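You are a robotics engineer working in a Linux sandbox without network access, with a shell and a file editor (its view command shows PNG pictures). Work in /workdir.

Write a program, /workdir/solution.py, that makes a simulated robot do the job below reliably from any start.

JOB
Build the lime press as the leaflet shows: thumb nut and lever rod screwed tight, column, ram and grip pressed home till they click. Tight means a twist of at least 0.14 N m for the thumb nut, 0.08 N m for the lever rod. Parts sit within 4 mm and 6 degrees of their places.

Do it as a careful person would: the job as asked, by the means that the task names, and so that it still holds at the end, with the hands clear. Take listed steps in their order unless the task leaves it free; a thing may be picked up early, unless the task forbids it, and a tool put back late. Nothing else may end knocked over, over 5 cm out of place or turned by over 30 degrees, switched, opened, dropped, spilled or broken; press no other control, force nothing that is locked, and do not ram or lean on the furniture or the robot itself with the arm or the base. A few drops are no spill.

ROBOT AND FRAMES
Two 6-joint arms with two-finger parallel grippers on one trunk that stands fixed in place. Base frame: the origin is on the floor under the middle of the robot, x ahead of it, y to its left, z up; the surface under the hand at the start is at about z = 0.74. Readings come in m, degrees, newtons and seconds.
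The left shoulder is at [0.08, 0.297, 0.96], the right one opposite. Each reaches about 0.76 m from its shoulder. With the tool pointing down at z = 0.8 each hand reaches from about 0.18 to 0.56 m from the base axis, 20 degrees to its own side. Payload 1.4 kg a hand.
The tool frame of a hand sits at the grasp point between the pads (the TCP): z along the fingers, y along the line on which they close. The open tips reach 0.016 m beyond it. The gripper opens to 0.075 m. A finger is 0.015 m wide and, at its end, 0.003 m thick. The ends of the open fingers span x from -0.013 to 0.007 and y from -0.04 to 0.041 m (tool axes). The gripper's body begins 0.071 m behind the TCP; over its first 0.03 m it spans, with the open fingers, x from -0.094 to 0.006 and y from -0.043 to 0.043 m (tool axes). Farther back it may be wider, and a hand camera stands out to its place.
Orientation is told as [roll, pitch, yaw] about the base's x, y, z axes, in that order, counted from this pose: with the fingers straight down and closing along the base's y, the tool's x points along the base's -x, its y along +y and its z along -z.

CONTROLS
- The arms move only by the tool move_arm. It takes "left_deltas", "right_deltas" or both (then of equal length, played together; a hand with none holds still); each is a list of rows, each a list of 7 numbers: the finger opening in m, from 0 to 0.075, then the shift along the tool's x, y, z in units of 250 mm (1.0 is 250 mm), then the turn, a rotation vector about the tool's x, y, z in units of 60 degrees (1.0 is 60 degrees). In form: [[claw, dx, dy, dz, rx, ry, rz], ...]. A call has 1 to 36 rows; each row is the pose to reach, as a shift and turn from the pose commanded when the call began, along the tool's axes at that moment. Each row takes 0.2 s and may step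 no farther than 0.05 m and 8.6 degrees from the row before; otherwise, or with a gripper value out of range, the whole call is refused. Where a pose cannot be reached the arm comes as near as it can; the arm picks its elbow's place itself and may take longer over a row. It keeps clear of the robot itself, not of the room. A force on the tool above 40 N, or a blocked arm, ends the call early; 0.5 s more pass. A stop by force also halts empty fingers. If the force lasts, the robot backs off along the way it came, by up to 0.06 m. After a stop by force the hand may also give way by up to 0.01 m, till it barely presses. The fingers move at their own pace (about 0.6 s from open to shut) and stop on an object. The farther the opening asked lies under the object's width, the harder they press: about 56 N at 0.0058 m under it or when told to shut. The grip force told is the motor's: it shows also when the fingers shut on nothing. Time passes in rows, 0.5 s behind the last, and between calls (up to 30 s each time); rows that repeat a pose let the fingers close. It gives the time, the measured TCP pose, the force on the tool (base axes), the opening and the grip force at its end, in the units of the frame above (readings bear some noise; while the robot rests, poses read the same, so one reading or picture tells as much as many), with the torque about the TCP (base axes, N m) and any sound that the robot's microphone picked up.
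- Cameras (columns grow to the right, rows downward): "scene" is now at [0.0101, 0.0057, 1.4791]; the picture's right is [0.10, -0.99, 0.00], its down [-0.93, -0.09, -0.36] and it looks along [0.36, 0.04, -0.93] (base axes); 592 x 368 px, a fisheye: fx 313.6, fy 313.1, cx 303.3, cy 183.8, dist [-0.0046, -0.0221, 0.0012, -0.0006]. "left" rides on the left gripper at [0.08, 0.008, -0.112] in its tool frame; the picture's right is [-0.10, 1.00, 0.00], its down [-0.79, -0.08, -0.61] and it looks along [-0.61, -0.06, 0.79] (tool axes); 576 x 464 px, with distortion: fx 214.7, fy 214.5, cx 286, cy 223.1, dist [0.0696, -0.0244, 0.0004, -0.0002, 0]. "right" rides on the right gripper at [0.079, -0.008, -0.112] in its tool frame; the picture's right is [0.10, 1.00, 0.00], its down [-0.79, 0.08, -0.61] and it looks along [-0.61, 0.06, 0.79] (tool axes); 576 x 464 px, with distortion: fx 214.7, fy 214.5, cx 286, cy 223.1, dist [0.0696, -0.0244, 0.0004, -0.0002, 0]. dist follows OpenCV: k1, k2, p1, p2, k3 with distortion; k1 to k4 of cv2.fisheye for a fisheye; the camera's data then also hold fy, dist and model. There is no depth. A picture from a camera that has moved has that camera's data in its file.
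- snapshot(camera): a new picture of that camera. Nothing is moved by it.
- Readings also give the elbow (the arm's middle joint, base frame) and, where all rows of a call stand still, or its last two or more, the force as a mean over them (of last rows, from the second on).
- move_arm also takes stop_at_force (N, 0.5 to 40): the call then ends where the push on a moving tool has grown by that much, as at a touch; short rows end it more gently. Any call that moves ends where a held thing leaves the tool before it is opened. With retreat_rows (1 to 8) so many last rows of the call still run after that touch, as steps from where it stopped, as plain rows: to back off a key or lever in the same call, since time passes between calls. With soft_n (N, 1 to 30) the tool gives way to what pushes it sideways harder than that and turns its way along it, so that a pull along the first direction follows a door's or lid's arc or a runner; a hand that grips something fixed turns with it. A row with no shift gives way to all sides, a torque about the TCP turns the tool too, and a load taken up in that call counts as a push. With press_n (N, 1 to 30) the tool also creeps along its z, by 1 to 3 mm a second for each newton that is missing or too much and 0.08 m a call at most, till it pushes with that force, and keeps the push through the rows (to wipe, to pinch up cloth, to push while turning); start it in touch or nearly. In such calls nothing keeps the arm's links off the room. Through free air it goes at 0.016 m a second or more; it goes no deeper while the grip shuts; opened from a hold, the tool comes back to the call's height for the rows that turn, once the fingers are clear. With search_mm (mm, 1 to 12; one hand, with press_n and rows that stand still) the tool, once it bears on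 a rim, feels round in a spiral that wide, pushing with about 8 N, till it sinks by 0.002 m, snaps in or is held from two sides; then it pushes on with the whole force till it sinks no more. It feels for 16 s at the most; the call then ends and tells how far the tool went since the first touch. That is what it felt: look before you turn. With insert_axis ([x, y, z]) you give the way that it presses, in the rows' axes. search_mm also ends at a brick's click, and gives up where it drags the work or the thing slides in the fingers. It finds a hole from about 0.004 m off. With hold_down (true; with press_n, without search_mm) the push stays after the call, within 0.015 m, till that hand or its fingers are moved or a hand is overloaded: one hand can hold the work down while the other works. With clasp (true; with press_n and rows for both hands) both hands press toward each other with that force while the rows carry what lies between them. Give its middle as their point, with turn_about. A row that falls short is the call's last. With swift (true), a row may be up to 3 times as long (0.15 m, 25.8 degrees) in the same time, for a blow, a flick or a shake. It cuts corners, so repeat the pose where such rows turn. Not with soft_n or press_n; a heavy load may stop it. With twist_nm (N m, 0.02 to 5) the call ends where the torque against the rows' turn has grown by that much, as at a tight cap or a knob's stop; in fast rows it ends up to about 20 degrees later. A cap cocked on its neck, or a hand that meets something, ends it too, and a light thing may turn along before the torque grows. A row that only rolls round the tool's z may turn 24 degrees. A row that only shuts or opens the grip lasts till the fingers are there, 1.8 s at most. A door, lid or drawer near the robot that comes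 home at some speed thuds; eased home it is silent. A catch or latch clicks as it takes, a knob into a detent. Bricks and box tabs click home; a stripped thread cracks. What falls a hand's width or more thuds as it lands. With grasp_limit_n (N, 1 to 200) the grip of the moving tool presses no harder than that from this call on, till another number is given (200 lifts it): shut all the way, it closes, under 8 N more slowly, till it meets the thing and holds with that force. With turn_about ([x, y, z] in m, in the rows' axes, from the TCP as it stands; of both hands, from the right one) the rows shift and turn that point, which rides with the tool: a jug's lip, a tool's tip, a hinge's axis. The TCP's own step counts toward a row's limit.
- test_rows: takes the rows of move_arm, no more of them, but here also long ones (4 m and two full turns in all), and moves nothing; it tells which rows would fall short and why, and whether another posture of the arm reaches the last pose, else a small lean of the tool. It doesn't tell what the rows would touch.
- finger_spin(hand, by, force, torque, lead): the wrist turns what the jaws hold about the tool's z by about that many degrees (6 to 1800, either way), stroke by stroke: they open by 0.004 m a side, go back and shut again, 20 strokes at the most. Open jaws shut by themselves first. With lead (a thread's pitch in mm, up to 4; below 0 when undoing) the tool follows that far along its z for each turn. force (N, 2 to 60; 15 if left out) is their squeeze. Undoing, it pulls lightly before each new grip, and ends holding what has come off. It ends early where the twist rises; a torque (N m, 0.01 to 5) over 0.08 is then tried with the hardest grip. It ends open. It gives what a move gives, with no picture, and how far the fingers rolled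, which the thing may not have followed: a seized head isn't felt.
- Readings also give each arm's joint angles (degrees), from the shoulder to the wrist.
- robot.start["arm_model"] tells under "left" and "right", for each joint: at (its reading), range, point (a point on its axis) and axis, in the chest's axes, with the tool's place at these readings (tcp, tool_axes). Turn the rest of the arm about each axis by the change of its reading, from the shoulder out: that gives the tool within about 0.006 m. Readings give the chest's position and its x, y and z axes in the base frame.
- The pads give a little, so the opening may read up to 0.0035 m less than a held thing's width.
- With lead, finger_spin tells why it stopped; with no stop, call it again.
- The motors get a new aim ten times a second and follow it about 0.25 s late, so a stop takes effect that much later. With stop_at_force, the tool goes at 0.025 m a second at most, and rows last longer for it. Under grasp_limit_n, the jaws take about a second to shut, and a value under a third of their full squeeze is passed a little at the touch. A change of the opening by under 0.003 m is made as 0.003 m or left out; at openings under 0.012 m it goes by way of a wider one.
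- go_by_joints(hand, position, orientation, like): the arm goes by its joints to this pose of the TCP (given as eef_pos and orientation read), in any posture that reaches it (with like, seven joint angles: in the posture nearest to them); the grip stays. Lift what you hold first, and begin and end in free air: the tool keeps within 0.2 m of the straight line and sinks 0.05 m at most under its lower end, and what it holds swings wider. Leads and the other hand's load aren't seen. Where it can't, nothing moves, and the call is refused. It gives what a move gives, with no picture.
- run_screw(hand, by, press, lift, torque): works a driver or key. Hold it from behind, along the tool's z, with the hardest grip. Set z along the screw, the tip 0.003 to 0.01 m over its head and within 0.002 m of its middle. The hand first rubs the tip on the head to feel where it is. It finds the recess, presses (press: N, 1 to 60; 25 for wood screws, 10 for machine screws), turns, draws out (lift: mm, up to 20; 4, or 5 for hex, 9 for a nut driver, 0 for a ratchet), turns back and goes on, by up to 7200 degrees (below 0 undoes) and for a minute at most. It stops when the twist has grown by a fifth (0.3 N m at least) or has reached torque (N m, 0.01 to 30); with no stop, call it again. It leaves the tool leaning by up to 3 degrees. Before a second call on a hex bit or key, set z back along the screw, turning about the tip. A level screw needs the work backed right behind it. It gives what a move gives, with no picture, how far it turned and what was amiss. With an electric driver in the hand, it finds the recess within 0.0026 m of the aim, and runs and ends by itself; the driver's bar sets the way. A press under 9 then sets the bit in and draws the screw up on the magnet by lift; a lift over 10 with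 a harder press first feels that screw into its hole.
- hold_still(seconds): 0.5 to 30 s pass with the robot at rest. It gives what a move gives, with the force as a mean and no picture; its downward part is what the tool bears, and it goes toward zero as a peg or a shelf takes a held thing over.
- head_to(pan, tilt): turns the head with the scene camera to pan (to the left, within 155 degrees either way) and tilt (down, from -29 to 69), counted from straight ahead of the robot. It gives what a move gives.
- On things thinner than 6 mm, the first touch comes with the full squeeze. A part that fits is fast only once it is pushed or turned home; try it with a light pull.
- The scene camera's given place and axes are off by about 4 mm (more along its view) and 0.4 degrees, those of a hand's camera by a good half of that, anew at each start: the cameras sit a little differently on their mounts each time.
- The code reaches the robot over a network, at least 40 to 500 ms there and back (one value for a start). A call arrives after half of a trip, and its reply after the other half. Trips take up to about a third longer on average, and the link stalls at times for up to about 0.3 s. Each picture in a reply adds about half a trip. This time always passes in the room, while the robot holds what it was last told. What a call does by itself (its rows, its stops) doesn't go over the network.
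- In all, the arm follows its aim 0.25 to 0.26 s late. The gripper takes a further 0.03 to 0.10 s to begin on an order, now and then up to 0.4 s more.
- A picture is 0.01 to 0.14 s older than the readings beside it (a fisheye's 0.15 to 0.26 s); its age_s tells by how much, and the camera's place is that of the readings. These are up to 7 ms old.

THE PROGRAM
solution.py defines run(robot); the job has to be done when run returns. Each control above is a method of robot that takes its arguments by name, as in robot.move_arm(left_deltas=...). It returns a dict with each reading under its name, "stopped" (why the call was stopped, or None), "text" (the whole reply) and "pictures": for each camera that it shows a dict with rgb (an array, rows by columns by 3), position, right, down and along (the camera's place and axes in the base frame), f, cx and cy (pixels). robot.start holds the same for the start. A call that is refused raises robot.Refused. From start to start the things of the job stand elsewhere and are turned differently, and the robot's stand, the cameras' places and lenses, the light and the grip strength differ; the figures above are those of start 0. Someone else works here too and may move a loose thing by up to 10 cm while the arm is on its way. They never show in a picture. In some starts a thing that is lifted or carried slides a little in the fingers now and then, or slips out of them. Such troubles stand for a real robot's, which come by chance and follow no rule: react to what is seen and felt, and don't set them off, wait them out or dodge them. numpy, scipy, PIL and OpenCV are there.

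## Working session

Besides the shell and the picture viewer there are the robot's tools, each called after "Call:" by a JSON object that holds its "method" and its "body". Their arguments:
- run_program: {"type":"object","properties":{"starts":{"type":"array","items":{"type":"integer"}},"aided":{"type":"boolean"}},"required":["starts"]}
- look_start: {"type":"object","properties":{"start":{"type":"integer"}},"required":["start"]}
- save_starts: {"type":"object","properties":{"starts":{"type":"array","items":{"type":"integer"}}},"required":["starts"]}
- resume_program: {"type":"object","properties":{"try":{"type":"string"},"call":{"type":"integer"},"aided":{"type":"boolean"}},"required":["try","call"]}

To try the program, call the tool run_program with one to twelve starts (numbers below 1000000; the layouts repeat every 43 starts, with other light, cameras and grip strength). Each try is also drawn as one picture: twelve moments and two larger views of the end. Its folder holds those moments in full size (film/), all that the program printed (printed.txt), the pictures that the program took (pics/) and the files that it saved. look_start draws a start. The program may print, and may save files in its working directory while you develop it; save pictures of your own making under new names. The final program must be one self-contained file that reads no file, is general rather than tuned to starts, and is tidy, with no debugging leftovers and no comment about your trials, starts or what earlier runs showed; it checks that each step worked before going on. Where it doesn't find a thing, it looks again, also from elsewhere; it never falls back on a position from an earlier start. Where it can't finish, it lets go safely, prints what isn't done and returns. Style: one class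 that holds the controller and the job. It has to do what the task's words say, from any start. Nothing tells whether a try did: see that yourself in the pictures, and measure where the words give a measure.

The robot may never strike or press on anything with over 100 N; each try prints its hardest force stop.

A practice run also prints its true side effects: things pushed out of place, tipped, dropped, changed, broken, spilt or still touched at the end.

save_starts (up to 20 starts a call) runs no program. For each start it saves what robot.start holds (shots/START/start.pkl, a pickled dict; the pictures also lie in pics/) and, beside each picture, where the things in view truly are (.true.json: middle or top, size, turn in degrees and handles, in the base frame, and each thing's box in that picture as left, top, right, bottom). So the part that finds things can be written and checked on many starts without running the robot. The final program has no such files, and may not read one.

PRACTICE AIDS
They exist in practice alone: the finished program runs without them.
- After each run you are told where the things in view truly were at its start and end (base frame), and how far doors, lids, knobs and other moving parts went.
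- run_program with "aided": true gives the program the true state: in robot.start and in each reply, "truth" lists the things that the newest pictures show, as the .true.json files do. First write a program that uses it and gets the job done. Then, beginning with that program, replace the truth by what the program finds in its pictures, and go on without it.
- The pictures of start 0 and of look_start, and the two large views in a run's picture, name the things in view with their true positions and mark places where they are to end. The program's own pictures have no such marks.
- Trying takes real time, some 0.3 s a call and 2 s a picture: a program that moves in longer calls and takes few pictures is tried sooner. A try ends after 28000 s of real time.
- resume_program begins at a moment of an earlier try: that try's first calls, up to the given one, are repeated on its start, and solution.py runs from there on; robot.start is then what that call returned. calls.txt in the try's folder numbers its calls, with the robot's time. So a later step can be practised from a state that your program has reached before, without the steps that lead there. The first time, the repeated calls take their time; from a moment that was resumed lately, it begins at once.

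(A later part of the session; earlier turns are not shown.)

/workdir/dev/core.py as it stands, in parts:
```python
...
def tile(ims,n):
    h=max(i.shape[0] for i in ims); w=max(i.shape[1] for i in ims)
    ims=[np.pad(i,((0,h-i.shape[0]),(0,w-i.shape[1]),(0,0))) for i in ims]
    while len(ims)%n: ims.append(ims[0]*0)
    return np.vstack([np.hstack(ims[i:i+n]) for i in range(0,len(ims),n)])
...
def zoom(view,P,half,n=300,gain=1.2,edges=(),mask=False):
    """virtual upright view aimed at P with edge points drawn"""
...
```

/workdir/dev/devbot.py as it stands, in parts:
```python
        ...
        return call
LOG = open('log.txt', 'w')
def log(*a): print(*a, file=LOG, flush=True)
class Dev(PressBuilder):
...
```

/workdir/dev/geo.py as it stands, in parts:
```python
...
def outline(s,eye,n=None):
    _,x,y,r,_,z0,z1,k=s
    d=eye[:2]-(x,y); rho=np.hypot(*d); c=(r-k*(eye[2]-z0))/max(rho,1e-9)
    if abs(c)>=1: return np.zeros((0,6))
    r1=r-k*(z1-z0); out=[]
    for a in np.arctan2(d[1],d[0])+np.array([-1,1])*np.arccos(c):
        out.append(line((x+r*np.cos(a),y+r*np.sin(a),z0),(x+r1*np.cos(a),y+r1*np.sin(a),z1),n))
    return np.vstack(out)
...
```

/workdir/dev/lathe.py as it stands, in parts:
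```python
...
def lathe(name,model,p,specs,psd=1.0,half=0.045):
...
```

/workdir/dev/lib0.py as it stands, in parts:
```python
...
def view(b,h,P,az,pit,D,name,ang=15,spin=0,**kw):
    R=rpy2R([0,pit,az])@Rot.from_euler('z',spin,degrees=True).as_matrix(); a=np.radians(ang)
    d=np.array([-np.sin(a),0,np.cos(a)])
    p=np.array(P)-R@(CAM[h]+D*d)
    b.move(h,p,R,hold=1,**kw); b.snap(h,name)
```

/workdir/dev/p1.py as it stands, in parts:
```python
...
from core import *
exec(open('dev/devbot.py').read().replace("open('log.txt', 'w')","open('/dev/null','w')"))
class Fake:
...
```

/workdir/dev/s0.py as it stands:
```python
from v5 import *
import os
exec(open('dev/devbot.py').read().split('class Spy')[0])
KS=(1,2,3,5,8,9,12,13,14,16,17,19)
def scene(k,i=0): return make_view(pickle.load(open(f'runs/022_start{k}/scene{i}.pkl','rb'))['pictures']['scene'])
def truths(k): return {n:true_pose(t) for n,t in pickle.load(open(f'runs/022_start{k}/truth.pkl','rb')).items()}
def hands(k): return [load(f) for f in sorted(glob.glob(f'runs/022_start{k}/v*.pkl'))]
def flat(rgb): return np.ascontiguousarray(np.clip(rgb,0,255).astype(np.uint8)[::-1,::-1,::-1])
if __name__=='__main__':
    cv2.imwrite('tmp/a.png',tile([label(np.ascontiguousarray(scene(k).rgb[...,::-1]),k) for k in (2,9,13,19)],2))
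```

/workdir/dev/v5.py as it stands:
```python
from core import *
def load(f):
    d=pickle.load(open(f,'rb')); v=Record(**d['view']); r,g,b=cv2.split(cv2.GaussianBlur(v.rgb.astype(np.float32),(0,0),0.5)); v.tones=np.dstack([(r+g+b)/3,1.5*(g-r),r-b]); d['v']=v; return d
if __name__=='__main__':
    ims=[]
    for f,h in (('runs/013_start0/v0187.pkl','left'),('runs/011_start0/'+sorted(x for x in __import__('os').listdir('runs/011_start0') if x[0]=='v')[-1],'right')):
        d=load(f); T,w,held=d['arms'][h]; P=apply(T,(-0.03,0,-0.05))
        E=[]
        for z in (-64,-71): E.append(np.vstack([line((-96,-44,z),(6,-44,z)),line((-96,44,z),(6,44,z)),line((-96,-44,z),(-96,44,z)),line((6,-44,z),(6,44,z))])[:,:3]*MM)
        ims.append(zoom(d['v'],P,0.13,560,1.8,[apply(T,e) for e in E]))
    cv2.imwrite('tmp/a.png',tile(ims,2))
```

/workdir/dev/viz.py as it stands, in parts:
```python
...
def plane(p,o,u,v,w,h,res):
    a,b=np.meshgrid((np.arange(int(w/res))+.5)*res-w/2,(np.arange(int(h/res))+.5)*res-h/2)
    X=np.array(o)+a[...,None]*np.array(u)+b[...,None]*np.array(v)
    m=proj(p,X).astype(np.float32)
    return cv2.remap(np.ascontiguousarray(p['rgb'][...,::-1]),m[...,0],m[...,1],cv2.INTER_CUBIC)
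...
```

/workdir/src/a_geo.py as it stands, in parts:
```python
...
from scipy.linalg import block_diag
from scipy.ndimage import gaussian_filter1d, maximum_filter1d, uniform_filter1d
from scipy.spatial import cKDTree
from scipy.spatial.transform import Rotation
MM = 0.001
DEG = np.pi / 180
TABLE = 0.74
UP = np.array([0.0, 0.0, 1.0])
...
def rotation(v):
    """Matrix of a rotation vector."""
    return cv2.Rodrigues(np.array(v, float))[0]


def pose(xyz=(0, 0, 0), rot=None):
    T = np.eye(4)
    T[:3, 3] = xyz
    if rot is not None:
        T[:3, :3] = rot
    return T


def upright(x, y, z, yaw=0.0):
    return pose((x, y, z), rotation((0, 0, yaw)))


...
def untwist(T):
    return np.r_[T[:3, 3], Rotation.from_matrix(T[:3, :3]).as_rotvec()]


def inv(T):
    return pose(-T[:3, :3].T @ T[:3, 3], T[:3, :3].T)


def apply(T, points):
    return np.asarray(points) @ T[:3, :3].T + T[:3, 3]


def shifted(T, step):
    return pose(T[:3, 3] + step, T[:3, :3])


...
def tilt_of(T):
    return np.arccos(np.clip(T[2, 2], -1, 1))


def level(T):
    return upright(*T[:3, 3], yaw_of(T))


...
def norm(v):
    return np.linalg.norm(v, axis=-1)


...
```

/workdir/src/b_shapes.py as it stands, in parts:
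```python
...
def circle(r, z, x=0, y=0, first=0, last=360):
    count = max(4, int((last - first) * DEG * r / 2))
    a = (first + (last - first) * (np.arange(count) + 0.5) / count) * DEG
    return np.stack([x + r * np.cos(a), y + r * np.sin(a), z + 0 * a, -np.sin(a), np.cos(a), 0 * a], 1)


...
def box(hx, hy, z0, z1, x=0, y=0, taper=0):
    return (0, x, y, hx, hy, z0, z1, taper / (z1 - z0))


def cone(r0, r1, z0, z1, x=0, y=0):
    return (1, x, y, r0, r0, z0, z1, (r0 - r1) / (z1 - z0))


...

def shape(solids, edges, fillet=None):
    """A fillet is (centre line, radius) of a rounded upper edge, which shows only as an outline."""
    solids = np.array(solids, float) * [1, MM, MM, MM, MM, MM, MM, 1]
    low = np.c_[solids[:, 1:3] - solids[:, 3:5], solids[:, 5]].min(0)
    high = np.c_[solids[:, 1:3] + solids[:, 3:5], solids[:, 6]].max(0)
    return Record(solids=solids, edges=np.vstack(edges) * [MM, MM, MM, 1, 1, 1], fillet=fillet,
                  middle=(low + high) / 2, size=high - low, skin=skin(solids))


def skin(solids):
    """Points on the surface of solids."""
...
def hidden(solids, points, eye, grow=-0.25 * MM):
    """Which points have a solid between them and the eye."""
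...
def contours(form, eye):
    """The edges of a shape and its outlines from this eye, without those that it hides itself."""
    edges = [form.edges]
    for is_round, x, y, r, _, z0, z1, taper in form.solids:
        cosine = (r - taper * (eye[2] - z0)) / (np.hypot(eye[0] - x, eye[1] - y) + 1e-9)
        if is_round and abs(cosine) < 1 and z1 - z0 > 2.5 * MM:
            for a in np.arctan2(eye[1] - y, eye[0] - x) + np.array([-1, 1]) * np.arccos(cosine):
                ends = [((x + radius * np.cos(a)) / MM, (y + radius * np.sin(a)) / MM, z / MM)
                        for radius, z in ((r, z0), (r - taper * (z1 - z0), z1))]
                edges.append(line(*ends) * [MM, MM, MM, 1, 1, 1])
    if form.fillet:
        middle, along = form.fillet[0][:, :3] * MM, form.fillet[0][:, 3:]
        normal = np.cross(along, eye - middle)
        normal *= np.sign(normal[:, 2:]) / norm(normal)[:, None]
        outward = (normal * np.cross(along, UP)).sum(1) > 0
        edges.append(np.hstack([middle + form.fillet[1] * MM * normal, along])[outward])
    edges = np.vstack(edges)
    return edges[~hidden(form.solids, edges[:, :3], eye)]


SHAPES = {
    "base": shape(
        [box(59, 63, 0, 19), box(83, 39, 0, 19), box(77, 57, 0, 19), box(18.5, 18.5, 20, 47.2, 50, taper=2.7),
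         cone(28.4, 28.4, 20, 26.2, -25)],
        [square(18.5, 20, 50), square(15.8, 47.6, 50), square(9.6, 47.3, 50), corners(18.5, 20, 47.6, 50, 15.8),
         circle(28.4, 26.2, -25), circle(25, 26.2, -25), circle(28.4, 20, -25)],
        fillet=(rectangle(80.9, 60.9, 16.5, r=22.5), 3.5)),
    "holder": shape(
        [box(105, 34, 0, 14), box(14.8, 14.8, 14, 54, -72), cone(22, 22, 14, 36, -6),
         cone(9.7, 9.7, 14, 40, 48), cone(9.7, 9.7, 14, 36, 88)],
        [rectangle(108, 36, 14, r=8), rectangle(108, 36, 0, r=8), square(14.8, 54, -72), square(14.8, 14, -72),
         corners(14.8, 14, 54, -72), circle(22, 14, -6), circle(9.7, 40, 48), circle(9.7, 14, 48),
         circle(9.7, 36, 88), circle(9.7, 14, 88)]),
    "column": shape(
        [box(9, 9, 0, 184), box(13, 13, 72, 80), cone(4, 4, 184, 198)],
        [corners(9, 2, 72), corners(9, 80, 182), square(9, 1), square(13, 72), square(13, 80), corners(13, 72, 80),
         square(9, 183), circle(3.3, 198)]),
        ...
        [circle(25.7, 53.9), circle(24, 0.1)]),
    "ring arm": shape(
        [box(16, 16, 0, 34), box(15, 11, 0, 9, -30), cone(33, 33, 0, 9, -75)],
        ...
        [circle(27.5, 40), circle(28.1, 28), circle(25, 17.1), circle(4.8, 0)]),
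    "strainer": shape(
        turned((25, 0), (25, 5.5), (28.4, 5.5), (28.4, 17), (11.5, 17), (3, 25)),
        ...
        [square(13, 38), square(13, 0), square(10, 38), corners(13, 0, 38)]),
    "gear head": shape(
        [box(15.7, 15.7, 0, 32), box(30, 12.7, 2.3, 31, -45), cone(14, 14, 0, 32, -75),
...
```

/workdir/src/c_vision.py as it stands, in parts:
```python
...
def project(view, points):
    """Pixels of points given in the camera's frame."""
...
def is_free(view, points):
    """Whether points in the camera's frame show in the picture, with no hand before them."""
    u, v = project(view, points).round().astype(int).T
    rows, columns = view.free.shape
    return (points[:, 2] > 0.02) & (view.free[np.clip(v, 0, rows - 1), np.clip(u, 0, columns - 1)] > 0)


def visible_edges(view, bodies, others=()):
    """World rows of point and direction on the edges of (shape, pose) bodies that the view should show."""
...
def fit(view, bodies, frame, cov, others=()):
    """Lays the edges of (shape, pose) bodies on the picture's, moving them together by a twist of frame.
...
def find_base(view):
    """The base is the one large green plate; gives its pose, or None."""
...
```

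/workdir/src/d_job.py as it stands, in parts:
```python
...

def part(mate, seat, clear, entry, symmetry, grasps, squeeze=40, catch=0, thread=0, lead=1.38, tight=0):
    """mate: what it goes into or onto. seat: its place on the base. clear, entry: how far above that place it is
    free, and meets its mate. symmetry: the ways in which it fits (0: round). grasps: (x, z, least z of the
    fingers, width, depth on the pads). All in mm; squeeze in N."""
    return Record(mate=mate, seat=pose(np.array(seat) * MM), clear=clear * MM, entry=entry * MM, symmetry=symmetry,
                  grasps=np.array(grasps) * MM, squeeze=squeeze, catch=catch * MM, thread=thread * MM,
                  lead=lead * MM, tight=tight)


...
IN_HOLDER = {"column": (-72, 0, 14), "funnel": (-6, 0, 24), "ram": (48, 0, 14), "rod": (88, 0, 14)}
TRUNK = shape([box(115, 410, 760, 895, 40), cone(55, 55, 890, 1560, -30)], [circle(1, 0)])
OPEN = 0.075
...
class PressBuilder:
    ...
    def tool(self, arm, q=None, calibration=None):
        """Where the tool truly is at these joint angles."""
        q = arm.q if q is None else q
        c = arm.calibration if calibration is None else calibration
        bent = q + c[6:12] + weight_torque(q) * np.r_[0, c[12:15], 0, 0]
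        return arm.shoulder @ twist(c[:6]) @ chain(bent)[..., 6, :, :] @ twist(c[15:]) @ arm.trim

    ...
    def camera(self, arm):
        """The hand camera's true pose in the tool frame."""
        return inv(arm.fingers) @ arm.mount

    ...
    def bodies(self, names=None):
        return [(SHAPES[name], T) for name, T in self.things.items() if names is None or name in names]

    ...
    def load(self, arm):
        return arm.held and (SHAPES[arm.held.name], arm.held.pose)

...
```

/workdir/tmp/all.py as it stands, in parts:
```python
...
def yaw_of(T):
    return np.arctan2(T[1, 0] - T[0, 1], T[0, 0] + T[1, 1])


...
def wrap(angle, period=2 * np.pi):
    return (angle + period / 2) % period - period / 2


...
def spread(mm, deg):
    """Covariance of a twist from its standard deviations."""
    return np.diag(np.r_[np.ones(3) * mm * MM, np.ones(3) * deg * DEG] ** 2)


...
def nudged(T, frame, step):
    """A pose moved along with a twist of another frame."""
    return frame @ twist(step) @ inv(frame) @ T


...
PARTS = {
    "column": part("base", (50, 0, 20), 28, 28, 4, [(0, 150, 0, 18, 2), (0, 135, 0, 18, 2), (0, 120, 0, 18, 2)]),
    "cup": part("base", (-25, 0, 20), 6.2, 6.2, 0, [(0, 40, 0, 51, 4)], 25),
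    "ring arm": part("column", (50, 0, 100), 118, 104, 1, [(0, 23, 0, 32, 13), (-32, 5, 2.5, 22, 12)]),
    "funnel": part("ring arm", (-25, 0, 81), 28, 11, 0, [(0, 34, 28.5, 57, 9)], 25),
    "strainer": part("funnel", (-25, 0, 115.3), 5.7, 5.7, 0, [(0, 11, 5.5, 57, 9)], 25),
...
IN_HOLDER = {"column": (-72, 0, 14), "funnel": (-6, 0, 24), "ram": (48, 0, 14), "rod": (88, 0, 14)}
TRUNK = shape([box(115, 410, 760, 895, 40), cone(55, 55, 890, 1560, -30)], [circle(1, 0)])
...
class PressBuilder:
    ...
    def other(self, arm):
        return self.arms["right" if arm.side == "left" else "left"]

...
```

View /workdir/tmp/a.png

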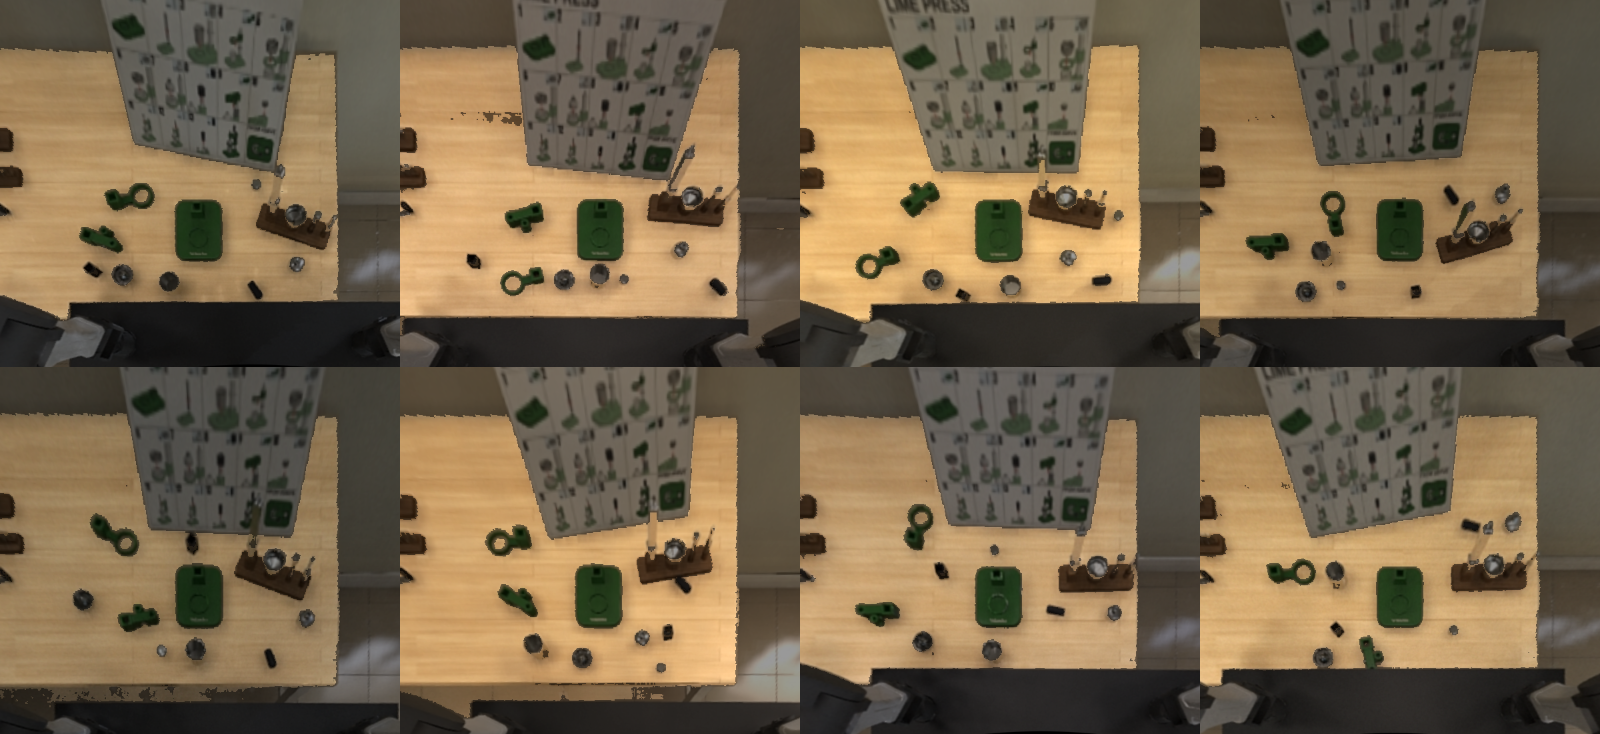

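```bash
cd /workdir && export OMP_NUM_THREADS=1 OPENBLAS_NUM_THREADS=1
python3 - <<'E'
p='src/b_shapes.py'; s=open(p).read()
s=s.replace('''def shape(solids, edges, fillet=None):
    """A fillet is (centre line, radius) of a rounded upper edge, which shows only as an outline."""''','''def shape(solids, edges=(), fillet=None):
    """A fillet is (centre line, radius) of a rounded upper edge, which shows only as an outline."""''')
s=s.replace('''edges=np.vstack(edges) * [MM, MM, MM, 1, 1, 1], fillet=fillet,
                  middle=(low + high) / 2, size=high - low, skin=skin(solids))''','''edges=np.vstack([np.zeros((0, 6)), *edges]) * [MM, MM, MM, 1, 1, 1], fillet=fillet,
                  middle=(low + high) / 2, size=high - low, skin=skin(solids), hulls=[skin([s]) for s in solids])''')
s=s.replace('''    return edges[~hidden(form.solids, edges[:, :3], eye)]

''','''    return edges[~hidden(form.solids, edges[:, :3], eye)]


def resting_poses(form, symmetry):
    """The ways in which a shape can lie on the table over the origin, upright first."""
    centre = form.skin.mean(0)
    faces = ConvexHull(form.skin - centre).equations
    stable = faces[(-faces[:, 3:] * faces[:, :3] @ faces[:, :3].T + faces[:, 3]).max(1) < 0.3 * MM]
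    downs = [-UP]
    for down in stable[np.argsort(-stable[:, 3]), :3]:
        if all(norm(down - other if symmetry == 1 else down[2:] - other[2:]) > 0.35 for other in downs):
            downs.append(down)
    poses = []
    for down in downs:
        T = pose(rot=Rotation.align_vectors([-UP], [down])[0].as_matrix())
        poses.append(shifted(T, [*-apply(T, form.middle)[:2], TABLE - apply(T, form.skin)[:, 2].min()]))
    return poses

''')
s=s.replace('''    "column": shape(''','''    "leaflet": shape([box(30, 212, -20, 302, 29)]),
    "column": shape(''',1)
open(p,'w').write(s)
p='src/a_geo.py'; s=open(p).read()
s=s.replace('from scipy.ndimage import gaussian_filter1d,','from scipy.ndimage import binary_fill_holes, gaussian_filter1d,').replace('import cKDTree','import ConvexHull, cKDTree')
open(p,'w').write(s)
p='src/c_vision.py'; s=open(p).read()
s+='''

# ------------------------------------------------------------------ finding loose things

BENCH = np.array([(-0.245, -0.4), (0.53, 0.48)])
LEAN = 28 * DEG


def pixels_of(view, points):
    return project(view, apply(inv(view.pose), points))


def bench_grid(base, step):
    """Points on the part of the table that belongs to this job."""
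    x, y = np.meshgrid(*(np.linspace(a, b, int((b - a) / step)) for a, b in BENCH.T))
    return apply(base, np.dstack([x, y, 0 * x]))


def materials(view, base):
    """Masks of what each pixel shows, judged by its tone against the table's wood."""
    tone = np.log(cv2.GaussianBlur(view.rgb.astype(np.float32), (0, 0), 0.6) + 4)
    points = bench_grid(base, 0.01).reshape(-1, 3)
    u, v = pixels_of(view, points[is_free(view, apply(inv(view.pose), points))]).round().astype(int).T
    red, green, blue = np.moveaxis(tone - np.median(tone[v, u], 0), -1, 0)
    light, painted = (red + green + blue) / 3, green - red > 0.35
    apart = cv2.dilate(painted.astype(np.uint8), np.ones((3, 3))) == 0
    return {"green": painted, "brown": (green - red < -0.08) & (light < -0.2), "black": (light < -0.9) & apart,
            "steel": ((blue - red > 0.2) | (light < -0.9)) & apart}


def silhouette(view, form, T):
    mask = np.zeros_like(view.free)
    for points in form.hulls:
        cv2.fillConvexPoly(mask, cv2.convexHull((8 * pixels_of(view, apply(T, points))).astype(np.int32)), 1, 8, 3)
    return mask


def find_leaflet(view, base):
    """The pose of the leaflet, from the border between its paper and the table; None if there is none."""
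    masks = materials(view, base)
    paper = cv2.blur((masks["steel"] | masks["green"]).astype(np.float32), (3, 3))
    inside = [(0, y, 0.008) for y in np.linspace(-0.2, 0.2, 15)]
    inside += [(0, y, z) for y in (-0.204, 0.204) for z in np.linspace(0.02, 0.12, 5)]
    outside = np.array(inside) + ([(0, 0, -0.016)] * 15 + [(0, -0.014, 0)] * 5 + [(0, 0.014, 0)] * 5)
    places = np.array([(x, y, 0) for x in np.arange(0.1, 0.32, 0.004) for y in np.arange(-0.15, 0.3, 0.005)])
    best = Record(score=0.5, pose=None)
    for yaw in np.arange(-20, 21, 2) * DEG:
        T = base @ upright(0, 0, 0, yaw) @ pose(rot=rotation((0, LEAN, 0)))
        at = pixels_of(view, apply(T, np.vstack([inside, outside])) + places[:, None]).astype(np.float32)
        scores = cv2.remap(paper, at, None, cv2.INTER_LINEAR) @ np.repeat([1, -1], len(inside)) / len(inside)
        if scores.max() > best.score:
            best = Record(score=scores.max(), pose=shifted(T, places[scores.argmax()]))
    return best.pose


def plane_point(view, pixel, height):
    """Where the ray through a pixel meets a level plane."""
    xy = (np.asarray(pixel) - view.centre) / view.focal
    for _ in range(12):
        xy += (pixel - project(view, np.r_[xy, 1])) / view.focal
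    ray = view.pose[:3, :3] @ np.r_[xy, 1]
    return view.pose[:3, 3] + ray * (height - view.pose[2, 3]) / ray[2]


def open_table(view, base, bodies):
    """The pixels that show the bare table or something unknown on it."""
    grid, mask = bench_grid(base, 0.02), np.zeros_like(view.free)
    border = np.vstack([grid[0], grid[:, -1], grid[-1, ::-1], grid[::-1, 0]])
    cv2.fillPoly(mask, [pixels_of(view, border).round().astype(np.int32)], 1)
    for form, T in bodies:
        mask[cv2.dilate(silhouette(view, form, T), np.ones((5, 5))) > 0] = 0
    return mask & view.free


def patches(mask, least=14):
    """The larger connected patches of a mask, with small gaps and all holes filled."""
    mask = binary_fill_holes(cv2.morphologyEx(mask.astype(np.uint8), cv2.MORPH_CLOSE, np.ones((3, 3))))
    count, labels, stats, _ = cv2.connectedComponentsWithStats(
        cv2.morphologyEx(mask.astype(np.uint8), cv2.MORPH_OPEN, np.ones((2, 2))))
    return [labels == k for k in range(1, count) if stats[k, cv2.CC_STAT_AREA] >= least]


def overlay(view, patch, shown, form, rest, slack):
    """Slides a shape in a resting pose over a patch; gives the best overlap and the pose at it.

    slack is the share of the silhouette that may look like the table, as steel does that mirrors it.
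    """
    middle = np.argwhere(patch).mean(0)[::-1]
    height = apply(rest, form.middle)[2]
    T = shifted(rest, plane_point(view, middle, height) * (1, 1, 0))
    mask = silhouette(view, form, T)
    u, v, w, h = cv2.boundingRect(mask)
    reach = max(w, h) // 2
    common, seen = (cv2.matchTemplate(np.pad(image, reach)[v:v + h + 2 * reach, u:u + w + 2 * reach].astype(np.float32),
                                      mask[v:v + h, u:u + w].astype(np.float32), cv2.TM_CCORR) for image in (patch, shown))
    scores = common / (patch.sum() + np.maximum((1 - slack) * np.maximum(seen, 0.5 * mask.sum()) - common, 0))
    best = np.argwhere(scores > scores.max() - 0.01).mean(0)[::-1] - reach
    return scores.max(), shifted(rest, plane_point(view, middle + best, height) * (1, 1, 0))
'''
open(p,'w').write(s)
E
cat > dev/s3.py <<'E'
from s0 import *
COL={'cup':'steel','strainer':'steel','dome':'steel','nut':'steel','ring arm':'green','gear head':'green','sleeve':'black','grip':'black','holder':'brown'}
if __name__=='__main__':
  for n in PARTS: print(n,[(int(tilt_of(T)/DEG),int((apply(T,SHAPES[n].middle)[2]-TABLE)*1e3)) for T in resting_poses(SHAPES[n],PARTS[n].symmetry)])
  ims=[]
  for k in KS:
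    v=scene(k); base=find_base(v); t=time.process_time(); L=find_leaflet(v,base); TT=truths(k)
    print(k,'leaflet',untwist(inv(base)@level(L))[[0,1,5]]*[1e3,1e3,57.3],'%.1f s'%(time.process_time()-t))
    M=materials(v,base); known=[(SHAPES['base'],base),(SHAPES['leaflet'],L),(TRUNK,np.eye(4))]
    known[2]=(shape([box(115, 410, 760, 895, 40)]),np.eye(4))
    shown=open_table(v,base,known)
    best=max((overlay(v,p,shown,SHAPES['holder'],upright(0,0,TABLE,a*DEG),0.1) for p in patches(M['brown']&shown,300) for a in range(-180,0,5)),key=lambda x:x[0])
    H=best[1]; print('    holder %.2f'%best[0],(untwist(inv(TT['holder'])@H)*U)[[0,1,5]] if 'holder' in TT else None)
    known+=[(SHAPES['holder'],H)]+[(SHAPES[n],H@pose(np.array(at)*MM)) for n,at in IN_HOLDER.items()]
    shown=open_table(v,base,known); im=(v.rgb[...,::-1]*(0.5+0.7*shown[...,None])).clip(0,255).astype(np.uint8)
    for c,col in (('steel',(255,255,0)),('green',(0,255,0)),('black',(255,0,255))):
        for p in patches(M[c]&shown): im[p]=col
    ims.append(im[30:330,100:520])
  cv2.imwrite('tmp/a.png',tile(ims,4))
E
python3 dev/s3.py
```

```text
column [(0, 98), (92, 12), (180, 98)]
cup [(0, 27), (88, 24), (180, 27)]
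ring arm [(0, 17), (164, 8), (90, 27), (90, 27), (124, 22), (124, 22), (89, 62)]
funnel [(0, 20), (180, 20)]
strainer [(0, 12), (180, 12), (90, 27)]
dome [(0, 20), (121, 17), (180, 20)]
sleeve [(0, 19), (90, 13), (180, 19)]
gear head [(0, 16), (180, 16), (90, 26), (106, 28), (92, 26), (104, 25), (89, 52)]
nut [(0, 8), (180, 8), (89, 12), (130, 13)]
ram [(0, 43), (87, 6), (180, 42)]
rod [(0, 49), (90, 7), (180, 48)]
grip [(0, 27), (87, 10), (180, 27)]
1 leaflet [224.13 -18.47 -10.  ] 0.4 s
    holder 0.86 [-5.71 -8.74 -1.  ]
2 leaflet [184.04   3.01  -6.  ] 0.4 s
    holder 0.91 [-2.87 -2.13 -1.  ]
3 leaflet [184.28 -22.82   0.  ] 0.4 s
    holder 0.87 [9.17 1.47 2.  ]
5 leaflet [216.09  29.37   4.  ] 0.4 s
    holder 0.79 [ 3.44 -2.65 -2.  ]
8 leaflet [203.46 -66.66  -2.  ] 0.4 s
    holder 0.86 [-2.59  3.31  1.  ]
9 leaflet [216.36 -58.7   10.  ] 0.4 s
    holder 0.88 [ 8.1  -2.11  0.  ]
12 leaflet [219.82 -60.67  -2.  ] 0.4 s
    holder 0.90 [ 2.81 -8.5  -2.  ]
13 leaflet [228.05  59.81  10.  ] 0.4 s
    holder 0.89 [ 1.57 -1.9  -1.  ]
14 leaflet [228.06  -8.39   0.  ] 0.4 s
    holder 0.86 [1.39 0.43 0.  ]
16 leaflet [232.     9.98  12.  ] 0.4 s
    holder 0.82 [-1.91 -8.09 -2.  ]
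17 leaflet [235.91 -21.     8.  ] 0.4 s
    holder 0.91 [8.61 3.61 0.  ]
19 leaflet [219.65  80.96  -6.  ] 0.4 s
    holder 0.87 [ 8.07 -0.89 -1.  ]
```

View /workdir/tmp/a.png

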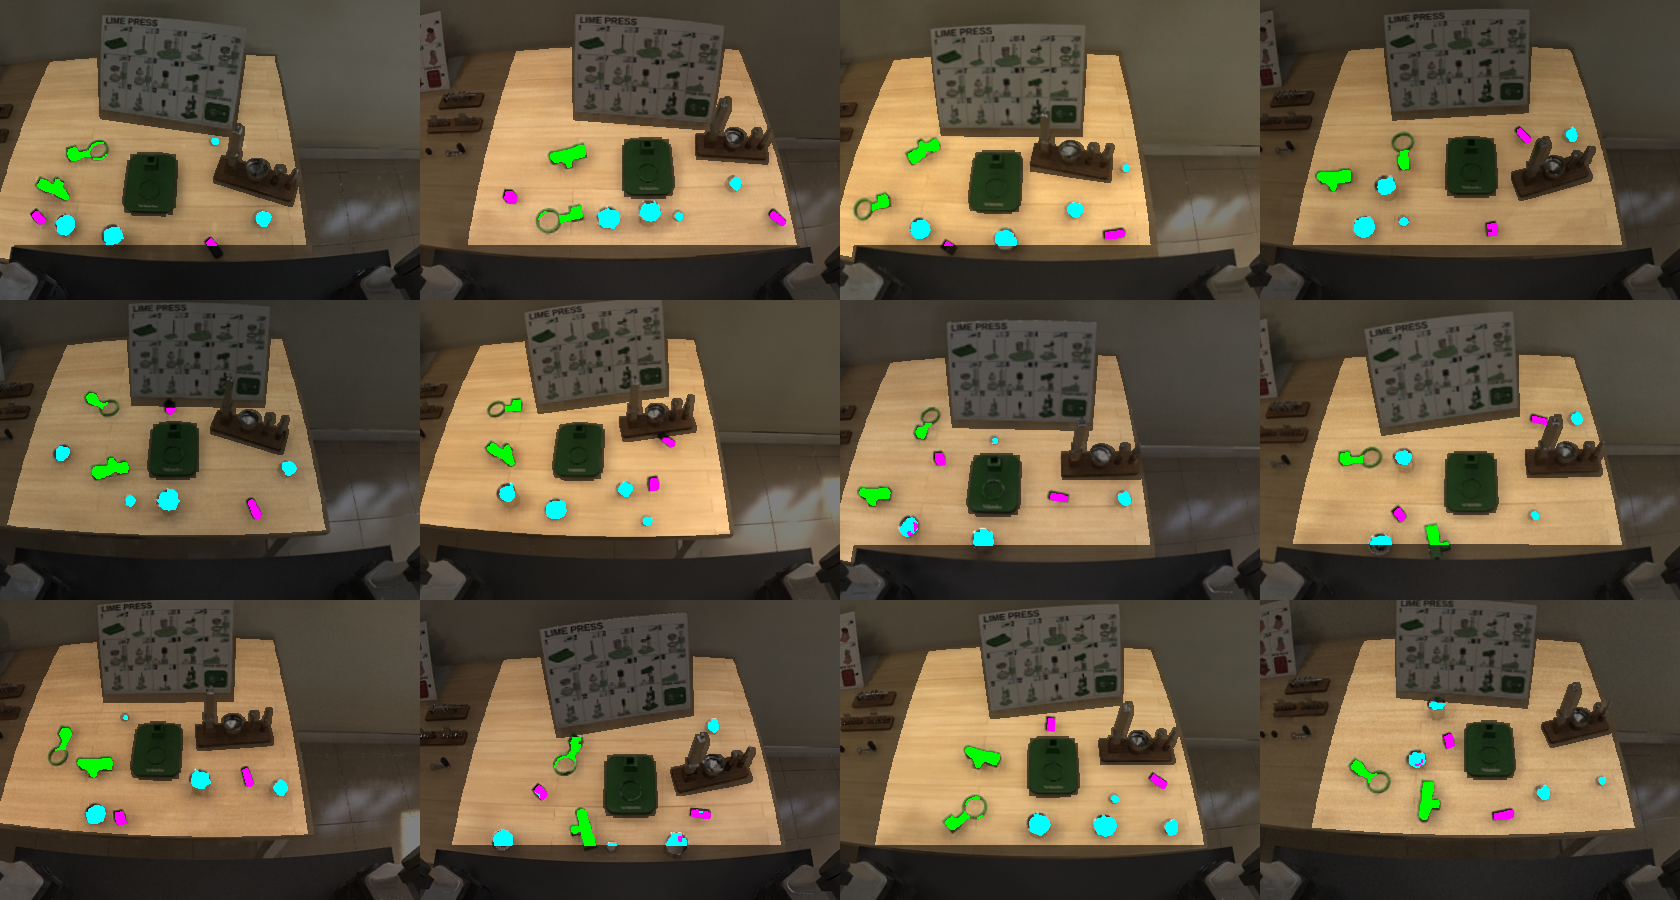

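```bash
cd /workdir && export OMP_NUM_THREADS=1 OPENBLAS_NUM_THREADS=1 && python3 - <<'E'
p='src/b_shapes.py'; s=open(p).read()
s=s.replace('"leaflet": shape([box(30, 212, -20, 302, 29)]),','"leaflet": shape([box(1, 212, 0, 302), box(30, 212, 30, 302, 30)]),')
open(p,'w').write(s)
p='src/c_vision.py'; s=open(p).read()
s=s.replace("painted = (red + green + blue) / 3, green - red > 0.35","painted = (red + green + blue) / 3, 2 * green - red - blue > 0.25")
s=s.replace('''        cv2.fillConvexPoly(mask, cv2.convexHull((8 * pixels_of(view, apply(T, points))).astype(np.int32)), 1, 8, 3)
''','''        points = apply(inv(view.pose) @ T, points)
        if points[:, 2].min() > 0.02:
            cv2.fillConvexPoly(mask, cv2.convexHull((8 * project(view, points)).astype(np.int32)), 1, 8, 3)
''')
open(p,'w').write(s)
p='src/d_job.py'; s=open(p).read()
s=s.replace('TRUNK = shape([box(115, 410, 760, 895, 40), cone(55, 55, 890, 1560, -30)], [circle(1, 0)])',
 'TRUNK = shape([box(115, 82, 760, 895, 40, y) for y in range(-328, 329, 164)] + [cone(55, 55, 890, 1560, -30)])')
s=s.replace('''def part(mate, seat, clear,''','''MATERIAL = {"holder": "brown", "ring arm": "green", "gear head": "green", "sleeve": "black", "grip": "black"}


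def part(mate, seat, clear,''')
open(p,'w').write(s)
open('src/e_find.py','w').write('''
    # -------------------------------------------------------------- finding things

    def guesses(self, view, name, toppled):
        """The poses in which a thing best explains a patch that is not yet explained."""
        base, form, material = self.things["base"], SHAPES[name], MATERIAL.get(name, "steel")
        shown = open_table(view, base, [*self.bodies(), (TRUNK, np.eye(4))])
        symmetry = PARTS[name].symmetry if name in PARTS else 1
        rests = resting_poses(form, symmetry)
        rests = rests if toppled else rests[1:2] if name == "grip" else rests[:1]
        found = []
        for patch in patches(materials(view, base)[material] & shown):
            for rest in rests:
                standing = abs(rest[2, 2]) > 0.99
                yaws = range(0, 360 // symmetry if symmetry else 1, 10) if standing else range(0, 360, 10)
                laid = [(*overlay(view, patch, shown, form, upright(0, 0, 0, yaw * DEG) @ rest,
                                  0.3 if material == "steel" else 0.1), yaw) for yaw in yaws]
                for _ in range(2):
                    overlap, T, yaw = max(laid, key=lambda guess: guess[0], default=(0, None, 0))
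                    if overlap > 0.35:
                        found.append(Record(name=name, overlap=overlap, pose=T))
                    laid = [guess for guess in laid if abs(wrap(guess[2] - yaw, 360)) > 25]
        return found

    def confirm(self, guess, views):
        """Refines a guess in the hand pictures that show it best, and scores how well it fits them."""
        form, others = SHAPES[guess.name], self.bodies()
        middle = apply(guess.pose, form.middle)
        worth = [len(visible_edges(view, [(form, guess.pose)], others)) / norm(view.pose[:3, 3] - middle)
                 * ((view.pose[2, 3] - middle[2]) / norm(view.pose[:3, 3] - middle)) ** 0.5 for view in views]
        spins = guess.name == "holder" or PARTS[guess.name].symmetry or abs(guess.pose[2, 2]) < 0.99
        cov, shares = spread(np.array([4.5, 4.5, 0.1]), np.array([0.01, 0.01, 6 if spins else 0.01])), []
        for k in np.argsort(worth)[::-1][:4]:
            frame = pose(apply(guess.pose, form.middle))
            blur = spread(np.array([0.7, 0.7, 0.7]), 0.1)
            seen = fit(views[k], [(form, guess.pose)], frame, cov + blur, others)
            if seen.count:
                gain = cov @ np.linalg.inv(cov + blur)
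                guess.pose = nudged(guess.pose, frame, gain @ seen.step)
                cov = cov - gain @ (cov + blur - np.linalg.inv(seen.info + np.linalg.inv(cov + blur))) @ gain.T
                shares.append(seen.share)
        guess.shares = shares
        guess.share = sum(shares) / max(len(shares), 2)
''')
E
cat > dev/s4.py <<'E'
from s0 import *
exec(open('dev/devbot.py').read().replace("open('log.txt', 'w')","open('/dev/null','w')"))
def state(k):
    s=Dev.__new__(Dev); vars(s).update(pickle.load(open(glob.glob(f'runs/022_start{k}/state_calib*')[0],'rb'))); V=[]
    for d in hands(k):
        arm=s.arms[d['side']]; q=min((x[0] for x in arm.sightings),key=lambda q:norm(s.tool(arm,q)[:3,3]-d['arms'][arm.side][0][:3,3]))
        if norm(s.tool(arm,q)[:3,3]-d['arms'][arm.side][0][:3,3])<0.04: d['v'].pose=s.tool(arm,q)@s.camera(arm); V.append(d['v'])
    v=scene(k); base=s.things['base']; v.pose=base@inv(find_base(v))@v.pose
    s.things={'base':base,'leaflet':find_leaflet(v,base)}; s.clutter=[]
    return s,v,V
if __name__=='__main__':
  for k in map(int,sys.argv[1:]):
    s,v,V=state(k); TT=truths(k); print('start',k)
    for name in ('holder','ring arm','gear head','sleeve','grip','cup','strainer','dome','nut'):
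        t=time.process_time(); G=s.guesses(v,name,False)
        for g in G: s.confirm(g,V)
        G.sort(key=lambda g:-g.share-0.3*g.overlap); out=''
        for g in G[:3]:
            m=apply(g.pose,SHAPES[name].middle); near=min(TT,key=lambda n:norm((apply(TT[n],SHAPES[n].middle)-m)[:2])+(n in IN_HOLDER)); e=norm((apply(TT[near],SHAPES[near].middle)-m)[:2])*1e3
            ang=np.arccos(np.clip(g.pose[:3,2]@TT[near][:3,2],-1,1)) if name=='grip' else wrap(yaw_of(g.pose)-yaw_of(TT[near]),np.pi/2 if name=='sleeve' else 2*np.pi)*(name in MATERIAL)
            out+=' | %s %.0fmm %.0fd o%.2f s%.2f'%('OK' if near==name else near[:5],e,ang/DEG,g.overlap,g.share)
        print('  %-9s %.1fs'%(name,time.process_time()-t),out)
        if name=='holder':
            s.things['holder']=H=G[0].pose; s.things.update({n:H@pose(np.array(at)*MM) for n,at in IN_HOLDER.items()})
E
python3 dev/s4.py 1 13 16 19
```

```text
start 1
  holder    0.4s  | OK 2mm 0d o0.85 s0.52 | OK 2mm -179d o0.86 s0.40
  ring arm  0.9s  | OK 1mm 1d o0.98 s0.62 | OK 16mm 168d o0.78 s0.24 | gear  13mm 167d o0.75 s0.24
  gear head 0.9s  | OK 2mm -0d o0.98 s0.55 | OK 28mm -177d o0.72 s0.27 | ring  10mm -8d o0.70 s0.24
  sleeve    0.5s  | OK 5mm -16d o0.69 s0.48 | OK 4mm 11d o0.78 s0.45 | grip 19mm -15d o0.62 s0.25
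  grip      0.5s  | OK 0mm 90d o0.90 s0.61 | OK 1mm 89d o0.88 s0.38 | sleev 11mm 88d o0.81 s0.33
  cup       0.7s  | OK 1mm -0d o0.83 s0.53 | strai 9mm -0d o0.91 s0.26 | grip 14mm -0d o0.67 s0.22
  strainer  0.7s  | OK 1mm -0d o1.00 s0.37 | cup 3mm -0d o0.96 s0.23 | dome 9mm -0d o0.64 s0.26
  dome      0.6s  | OK 1mm -0d o0.91 s0.52 | strai 9mm -0d o0.87 s0.29 | sleev 14mm 0d o0.69 s0.32
  nut       0.7s  | OK 1mm 0d o0.75 s0.46 | sleev 3mm 0d o0.69 s0.36 | dome 13mm -0d o0.56 s0.29
start 13
  holder    0.4s  | OK 2mm 0d o0.90 s0.47 | OK 1mm -180d o0.90 s0.39
  ring arm  0.7s  | OK 2mm -1d o0.98 s0.35 | gear  14mm 1d o0.78 s0.28 | OK 14mm -173d o0.76 s0.19
  gear head 0.8s  | OK 0mm 1d o0.99 s0.55 | ring  13mm -6d o0.70 s0.29 | ring  13mm 177d o0.69 s0.21
  sleeve    0.5s  | OK 0mm 0d o0.64 s0.52 | OK 0mm 0d o0.59 s0.53 | grip 16mm -40d o0.48 s0.19
  grip      0.5s  | OK 4mm 89d o0.88 s0.53 | OK 4mm 102d o0.92 s0.49 | sleev 1mm 88d o0.58 s0.25
  cup       0.4s  | OK 1mm 0d o0.61 s0.43 | strai 20mm -0d o0.98 s0.18 | grip 28mm 0d o0.43 s0.13
  strainer  0.6s  | OK 1mm -0d o1.00 s0.42 | grip 8mm 0d o0.61 s0.27 | dome 28mm 0d o0.68 s0.22
  dome      0.6s  | OK 3mm 0d o0.83 s0.48 | strai 4mm -0d o0.84 s0.23 | cup 19mm 0d o1.00 s0.17
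  nut       0.5s  | OK 1mm 0d o0.71 s0.38 | grip 13mm 0d o0.58 s0.38 | sleev 6mm -0d o0.84 s0.29
start 16
  holder    0.5s  | OK 2mm 0d o0.82 s0.42 | OK 2mm -179d o0.82 s0.34
  ring arm  0.9s  | OK 1mm 0d o0.98 s0.54 | gear  15mm 17d o0.69 s0.23 | OK 14mm -168d o0.70 s0.22
  gear head 0.8s  | OK 1mm -0d o0.95 s0.51 | OK 21mm -175d o0.68 s0.25 | ring  16mm -5d o0.74 s0.22
  sleeve    0.5s  | OK 2mm -1d o0.62 s0.43 | OK 1mm -13d o0.69 s0.34 | grip 6mm 3d o0.44 s0.21
  grip      0.6s  | OK 1mm 90d o0.70 s0.54 | OK 1mm 93d o0.72 s0.39 | sleev 12mm 88d o0.63 s0.31
  cup       0.7s  | OK 1mm -0d o1.00 s0.50 | strai 1mm -0d o0.98 s0.26 | dome 43mm 0d o0.56 s0.18
  strainer  0.8s  | OK 1mm -0d o0.99 s0.39 | cup 33mm -0d o1.00 s0.20 | dome 6mm 0d o0.63 s0.27
  dome      0.7s  | OK 5mm 0d o0.78 s0.46 | cup 1mm -0d o0.87 s0.26 | strai 6mm -0d o0.83 s0.26
  nut       0.4s  | OK 1mm 0d o1.00 s0.39 | sleev 6mm -0d o0.75 s0.29 | dome 11mm 0d o0.66 s0.26
start 19
  holder    0.4s  | OK 0mm -0d o0.81 s0.49 | OK 0mm 179d o0.84 s0.32
  ring arm  0.9s  | OK 2mm 1d o1.00 s0.64 | gear  13mm 179d o0.66 s0.23 | OK 2mm -165d o0.64 s0.23
  gear head 0.8s  | OK 1mm 0d o0.95 s0.65 | ring  13mm -1d o0.67 s0.29 | OK 21mm -172d o0.69 s0.23
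  sleeve    0.5s  | OK 0mm -0d o0.76 s0.52 | OK 4mm -33d o0.71 s0.31 | grip 6mm 23d o0.59 s0.19
  grip      0.5s  | OK 1mm 89d o0.76 s0.51 | OK 2mm 86d o0.76 s0.36 | sleev 4mm 88d o0.76 s0.20
  cup       0.6s  | OK 49mm 0d o0.91 s0.20 | strai 22mm -0d o0.67 s0.16 | sleev 11mm 0d o0.38 s0.23
  strainer  0.6s  | OK 1mm -0d o0.86 s0.42 | cup 70mm 0d o0.91 s0.19 | dome 7mm 0d o0.52 s0.20
  dome      0.6s  | OK 0mm 0d o0.72 s0.49 | strai 9mm -0d o1.00 s0.32 | cup 46mm 0d o0.97 s0.20
  nut       0.6s  | OK 1mm 0d o0.74 s0.42 | grip 15mm 0d o0.56 s0.31 | strai 2mm -0d o0.44 s0.34
```

```bash
cd /workdir && export OMP_NUM_THREADS=1 OPENBLAS_NUM_THREADS=1 && python3 - <<'E'
p='src/c_vision.py'; s=open(p).read()
s=s.replace('''def silhouette(view, form, T):
    mask = np.zeros_like(view.free)
    for points in form.hulls:
        points = apply(inv(view.pose) @ T, points)
''','''def silhouette(view, form, T, depth=np.inf):
    """What a shape covers in the picture, each of its solids down to this depth under its top."""
    mask = np.zeros_like(view.free)
    for points in (apply(T, hull) for hull in form.hulls):
        points[:, 2] = np.maximum(points[:, 2], points[:, 2].max() - depth)
        points = apply(inv(view.pose), points)
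''')
a=s.index('def overlay(')
s=s[:a]+'''def overlay(view, patch, shown, form, rest, depth):
    """Slides a shape in a resting pose over a patch; gives the best overlap and the pose at it."""
    middle = np.argwhere(patch).mean(0)[::-1]
    height = max(apply(rest, form.middle)[2], apply(rest, form.skin)[:, 2].max() - depth)
    mask = silhouette(view, form, shifted(rest, plane_point(view, middle, height) * (1, 1, 0)), depth)
    u, v, w, h = cv2.boundingRect(mask)
    reach = max(w, h) // 2
    windows = (np.pad(image, reach)[v:v + h + 2 * reach, u:u + w + 2 * reach] for image in (patch, shown))
    common, seen = (cv2.matchTemplate(window.astype(np.float32), mask[v:v + h, u:u + w].astype(np.float32),
                                      cv2.TM_CCORR) for window in windows)
    scores = common / (patch.sum() + np.maximum(0.85 * np.maximum(seen, 0.3 * mask.sum()) - common, 0))
    best = np.argwhere(scores > scores.max() - 0.01).mean(0)[::-1] - reach
    return scores.max(), shifted(rest, plane_point(view, middle + best, height) * (1, 1, 0))
'''
s=s.replace('(light < -0.9) & apart,','(light < -0.7) & apart,').replace('(light < -0.9)) & apart','(light < -0.7)) & apart')
open(p,'w').write(s)
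p='src/e_find.py'; s=open(p).read()
s=s.replace('0.3 if material == "steel" else 0.1), yaw)','0.005 if material == "steel" else np.inf), yaw)')
s=s.replace('np.array([4.5, 4.5, 0.1]), np.array([0.01, 0.01, 6 if','np.array([6, 6, 0.1]), np.array([0.01, 0.01, 9 if')
open(p,'w').write(s)
p='dev/s4.py'; s=open(p).read()
s=s.replace("        if name=='holder':","        s.things[name]=G[0].pose\n        if name=='holder':").replace("for g in G[:3]","for g in G[:2]")
s=s.replace("print('  %-9s %.1fs'%(name,time.process_time()-t),out)","g=G[0]; bad=not out.startswith(' | OK') or int(out.split()[2][:-2])>2 or g.share<0.38 or (name!='grip' and abs(int(out.split()[3][:-1]))>3) or (len(G)>1 and name=='grip' and G[1].share>g.share-0.05)\n        if bad: print('  %-9s %.1fs'%(name,time.process_time()-t),out,np.round(g.shares,2))")
open(p,'w').write(s)
E
python3 dev/s4.py 1 2 3 5 8 9 > tmp/o1 & python3 dev/s4.py 12 13 14 16 17 19 > tmp/o2; wait; cat tmp/o1 tmp/o2
```

```text
start 1
  sleeve    0.9s  | OK 5mm 11d o0.94 s0.45 | OK 5mm -16d o0.80 s0.48 [0.49 0.4  0.55 0.37]
  strainer  0.3s  | OK 1mm -0d o0.98 s0.38 | dome 9mm -0d o0.55 s0.26 [0.36 0.31 0.45 0.38]
start 2
  sleeve    0.9s  | OK 6mm 1d o0.91 s0.46 | OK 5mm 1d o0.89 s0.45 [0.57 0.4  0.44 0.42]
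  grip      0.6s  | OK 4mm 93d o0.89 s0.54 | OK 3mm 94d o0.89 s0.44 [0.56 0.49 0.61 0.52]
  strainer  0.3s  | OK 1mm -0d o0.99 s0.35 | dome 6mm -0d o0.42 s0.24 [0.37 0.37 0.34 0.34]
start 3
  ring arm  0.9s  | OK 5mm -0d o0.99 s0.58 | gear  12mm 6d o0.75 s0.25 [0.61 0.58 0.54 0.6 ]
  nut       0.1s  | OK 4mm -0d o0.65 s0.39 [0.44 0.42 0.37 0.35]
start 5
  dome      0.2s  | OK 5mm -0d o0.71 s0.53 [0.54 0.49 0.5  0.59]
start 8
  sleeve    0.9s  | OK 3mm 25d o0.94 s0.31 | OK 3mm -34d o0.97 s0.30 [0.29 0.26 0.36 0.34]
start 9
  grip      0.4s  | OK 3mm 5d o0.90 s0.53 | OK 5mm 173d o0.94 s0.47 [0.48 0.53 0.5  0.61]
start 12
  holder    0.4s  | OK 4mm 0d o0.95 s0.45 | OK 2mm -180d o0.95 s0.37 [0.46 0.44 0.46 0.45]
start 13
  ring arm  0.8s  | OK 2mm -1d o1.00 s0.35 | gear  14mm 1d o0.82 s0.28 [0.42 0.31 0.25 0.44]
  grip      0.6s  | OK 4mm 90d o1.00 s0.54 | OK 4mm 100d o1.00 s0.47 [0.52 0.63 0.38 0.61]
  dome      0.1s  | OK 3mm 0d o0.71 s0.48 [0.39 0.5  0.52 0.52]
start 14
  strainer  0.3s  | OK 3mm 0d o0.90 s0.36 | dome 6mm -0d o0.56 s0.27 [0.4  0.35 0.31 0.39]
start 16
  dome      0.3s  | OK 5mm 0d o0.68 s0.46 | nut 14mm 0d o0.36 s0.20 [0.48 0.48 0.44 0.45]
start 17
  grip      0.6s  | OK 7mm 81d o0.90 s0.63 | OK 9mm 92d o0.92 s0.58 [0.6  0.58 0.65 0.69]
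start 19
```

```bash
cd /workdir && export OMP_NUM_THREADS=1 OPENBLAS_NUM_THREADS=1 && cat > dev/m5.py <<'E'
from s4 import *
import lathe
V=[]
for k in (1,2,3,8,12,14,16,19):
    s,v,W=state(k); G=s.guesses(v,'grip',False)
    for g in G: s.confirm(g,W)
    g=max(G,key=lambda g:g.share+.3*g.overlap); m=apply(g.pose,SHAPES['grip'].middle)
    for w in W:
        if len(visible_edges(w,[(SHAPES['grip'],g.pose)]))>60: V.append((norm(w.pose[:3,3]-m),Record(v=w,T=g.pose,sd=spread(np.array([2,2,2.]),np.array([3,3,.01])),others=[],tag=str(k),step=np.zeros(6))))
V=[x[1] for x in sorted(V,key=lambda x:x[0])[:8]]
lathe.gather=lambda n,s:V
grip=lambda p:([(p['a'],0),(p['b'],p['z0']),(p['r'],p['z1']),(p['t'],p['h'])],[(p['a'],0),(p['t'],p['h'])])
ims=lathe.lathe('grip',grip,dict(a=9.5,b=10.5,z0=3,r=12.5,z1=48,t=9,h=54),None,1.5,0.04)
ims+=[zoom(w.v,apply(w.T,(0,0,.027)),0.04,380,2.5) for w in V[:4]]
cv2.imwrite('tmp/a.png',tile(ims[:4]+ims[8:],4))
E
python3 dev/m5.py
```

```text
grip a=10.0(0.1) b=10.9(0.1) z0=1.8(0.3) r=12.3(0.1) z1=49.2(0.2) t=6.9(0.1) h=53.8(0.2)
   16 0.80 [ 1.2  0.5  1.1  0.  -0.2]
   19 0.73 [ 0.2 -0.6 -0.1 -1.8  2.9]
   16 0.83 [-0.4 -0.4  0.3 -0.3 -0.4]
   1 0.71 [ 0.2  0.8 -0.1  0.4 -0.6]
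   19 0.68 [-1.8 -2.2  0.4 -1.9  3.2]
   1 0.84 [0.2 0.5 0.2 0.1 0.8]
   8 0.80 [ 1.1 -0.  -0.6  0.2  0.1]
   12 0.85 [ 0.6 -0.6  0.4 -0.2  0.1]
```

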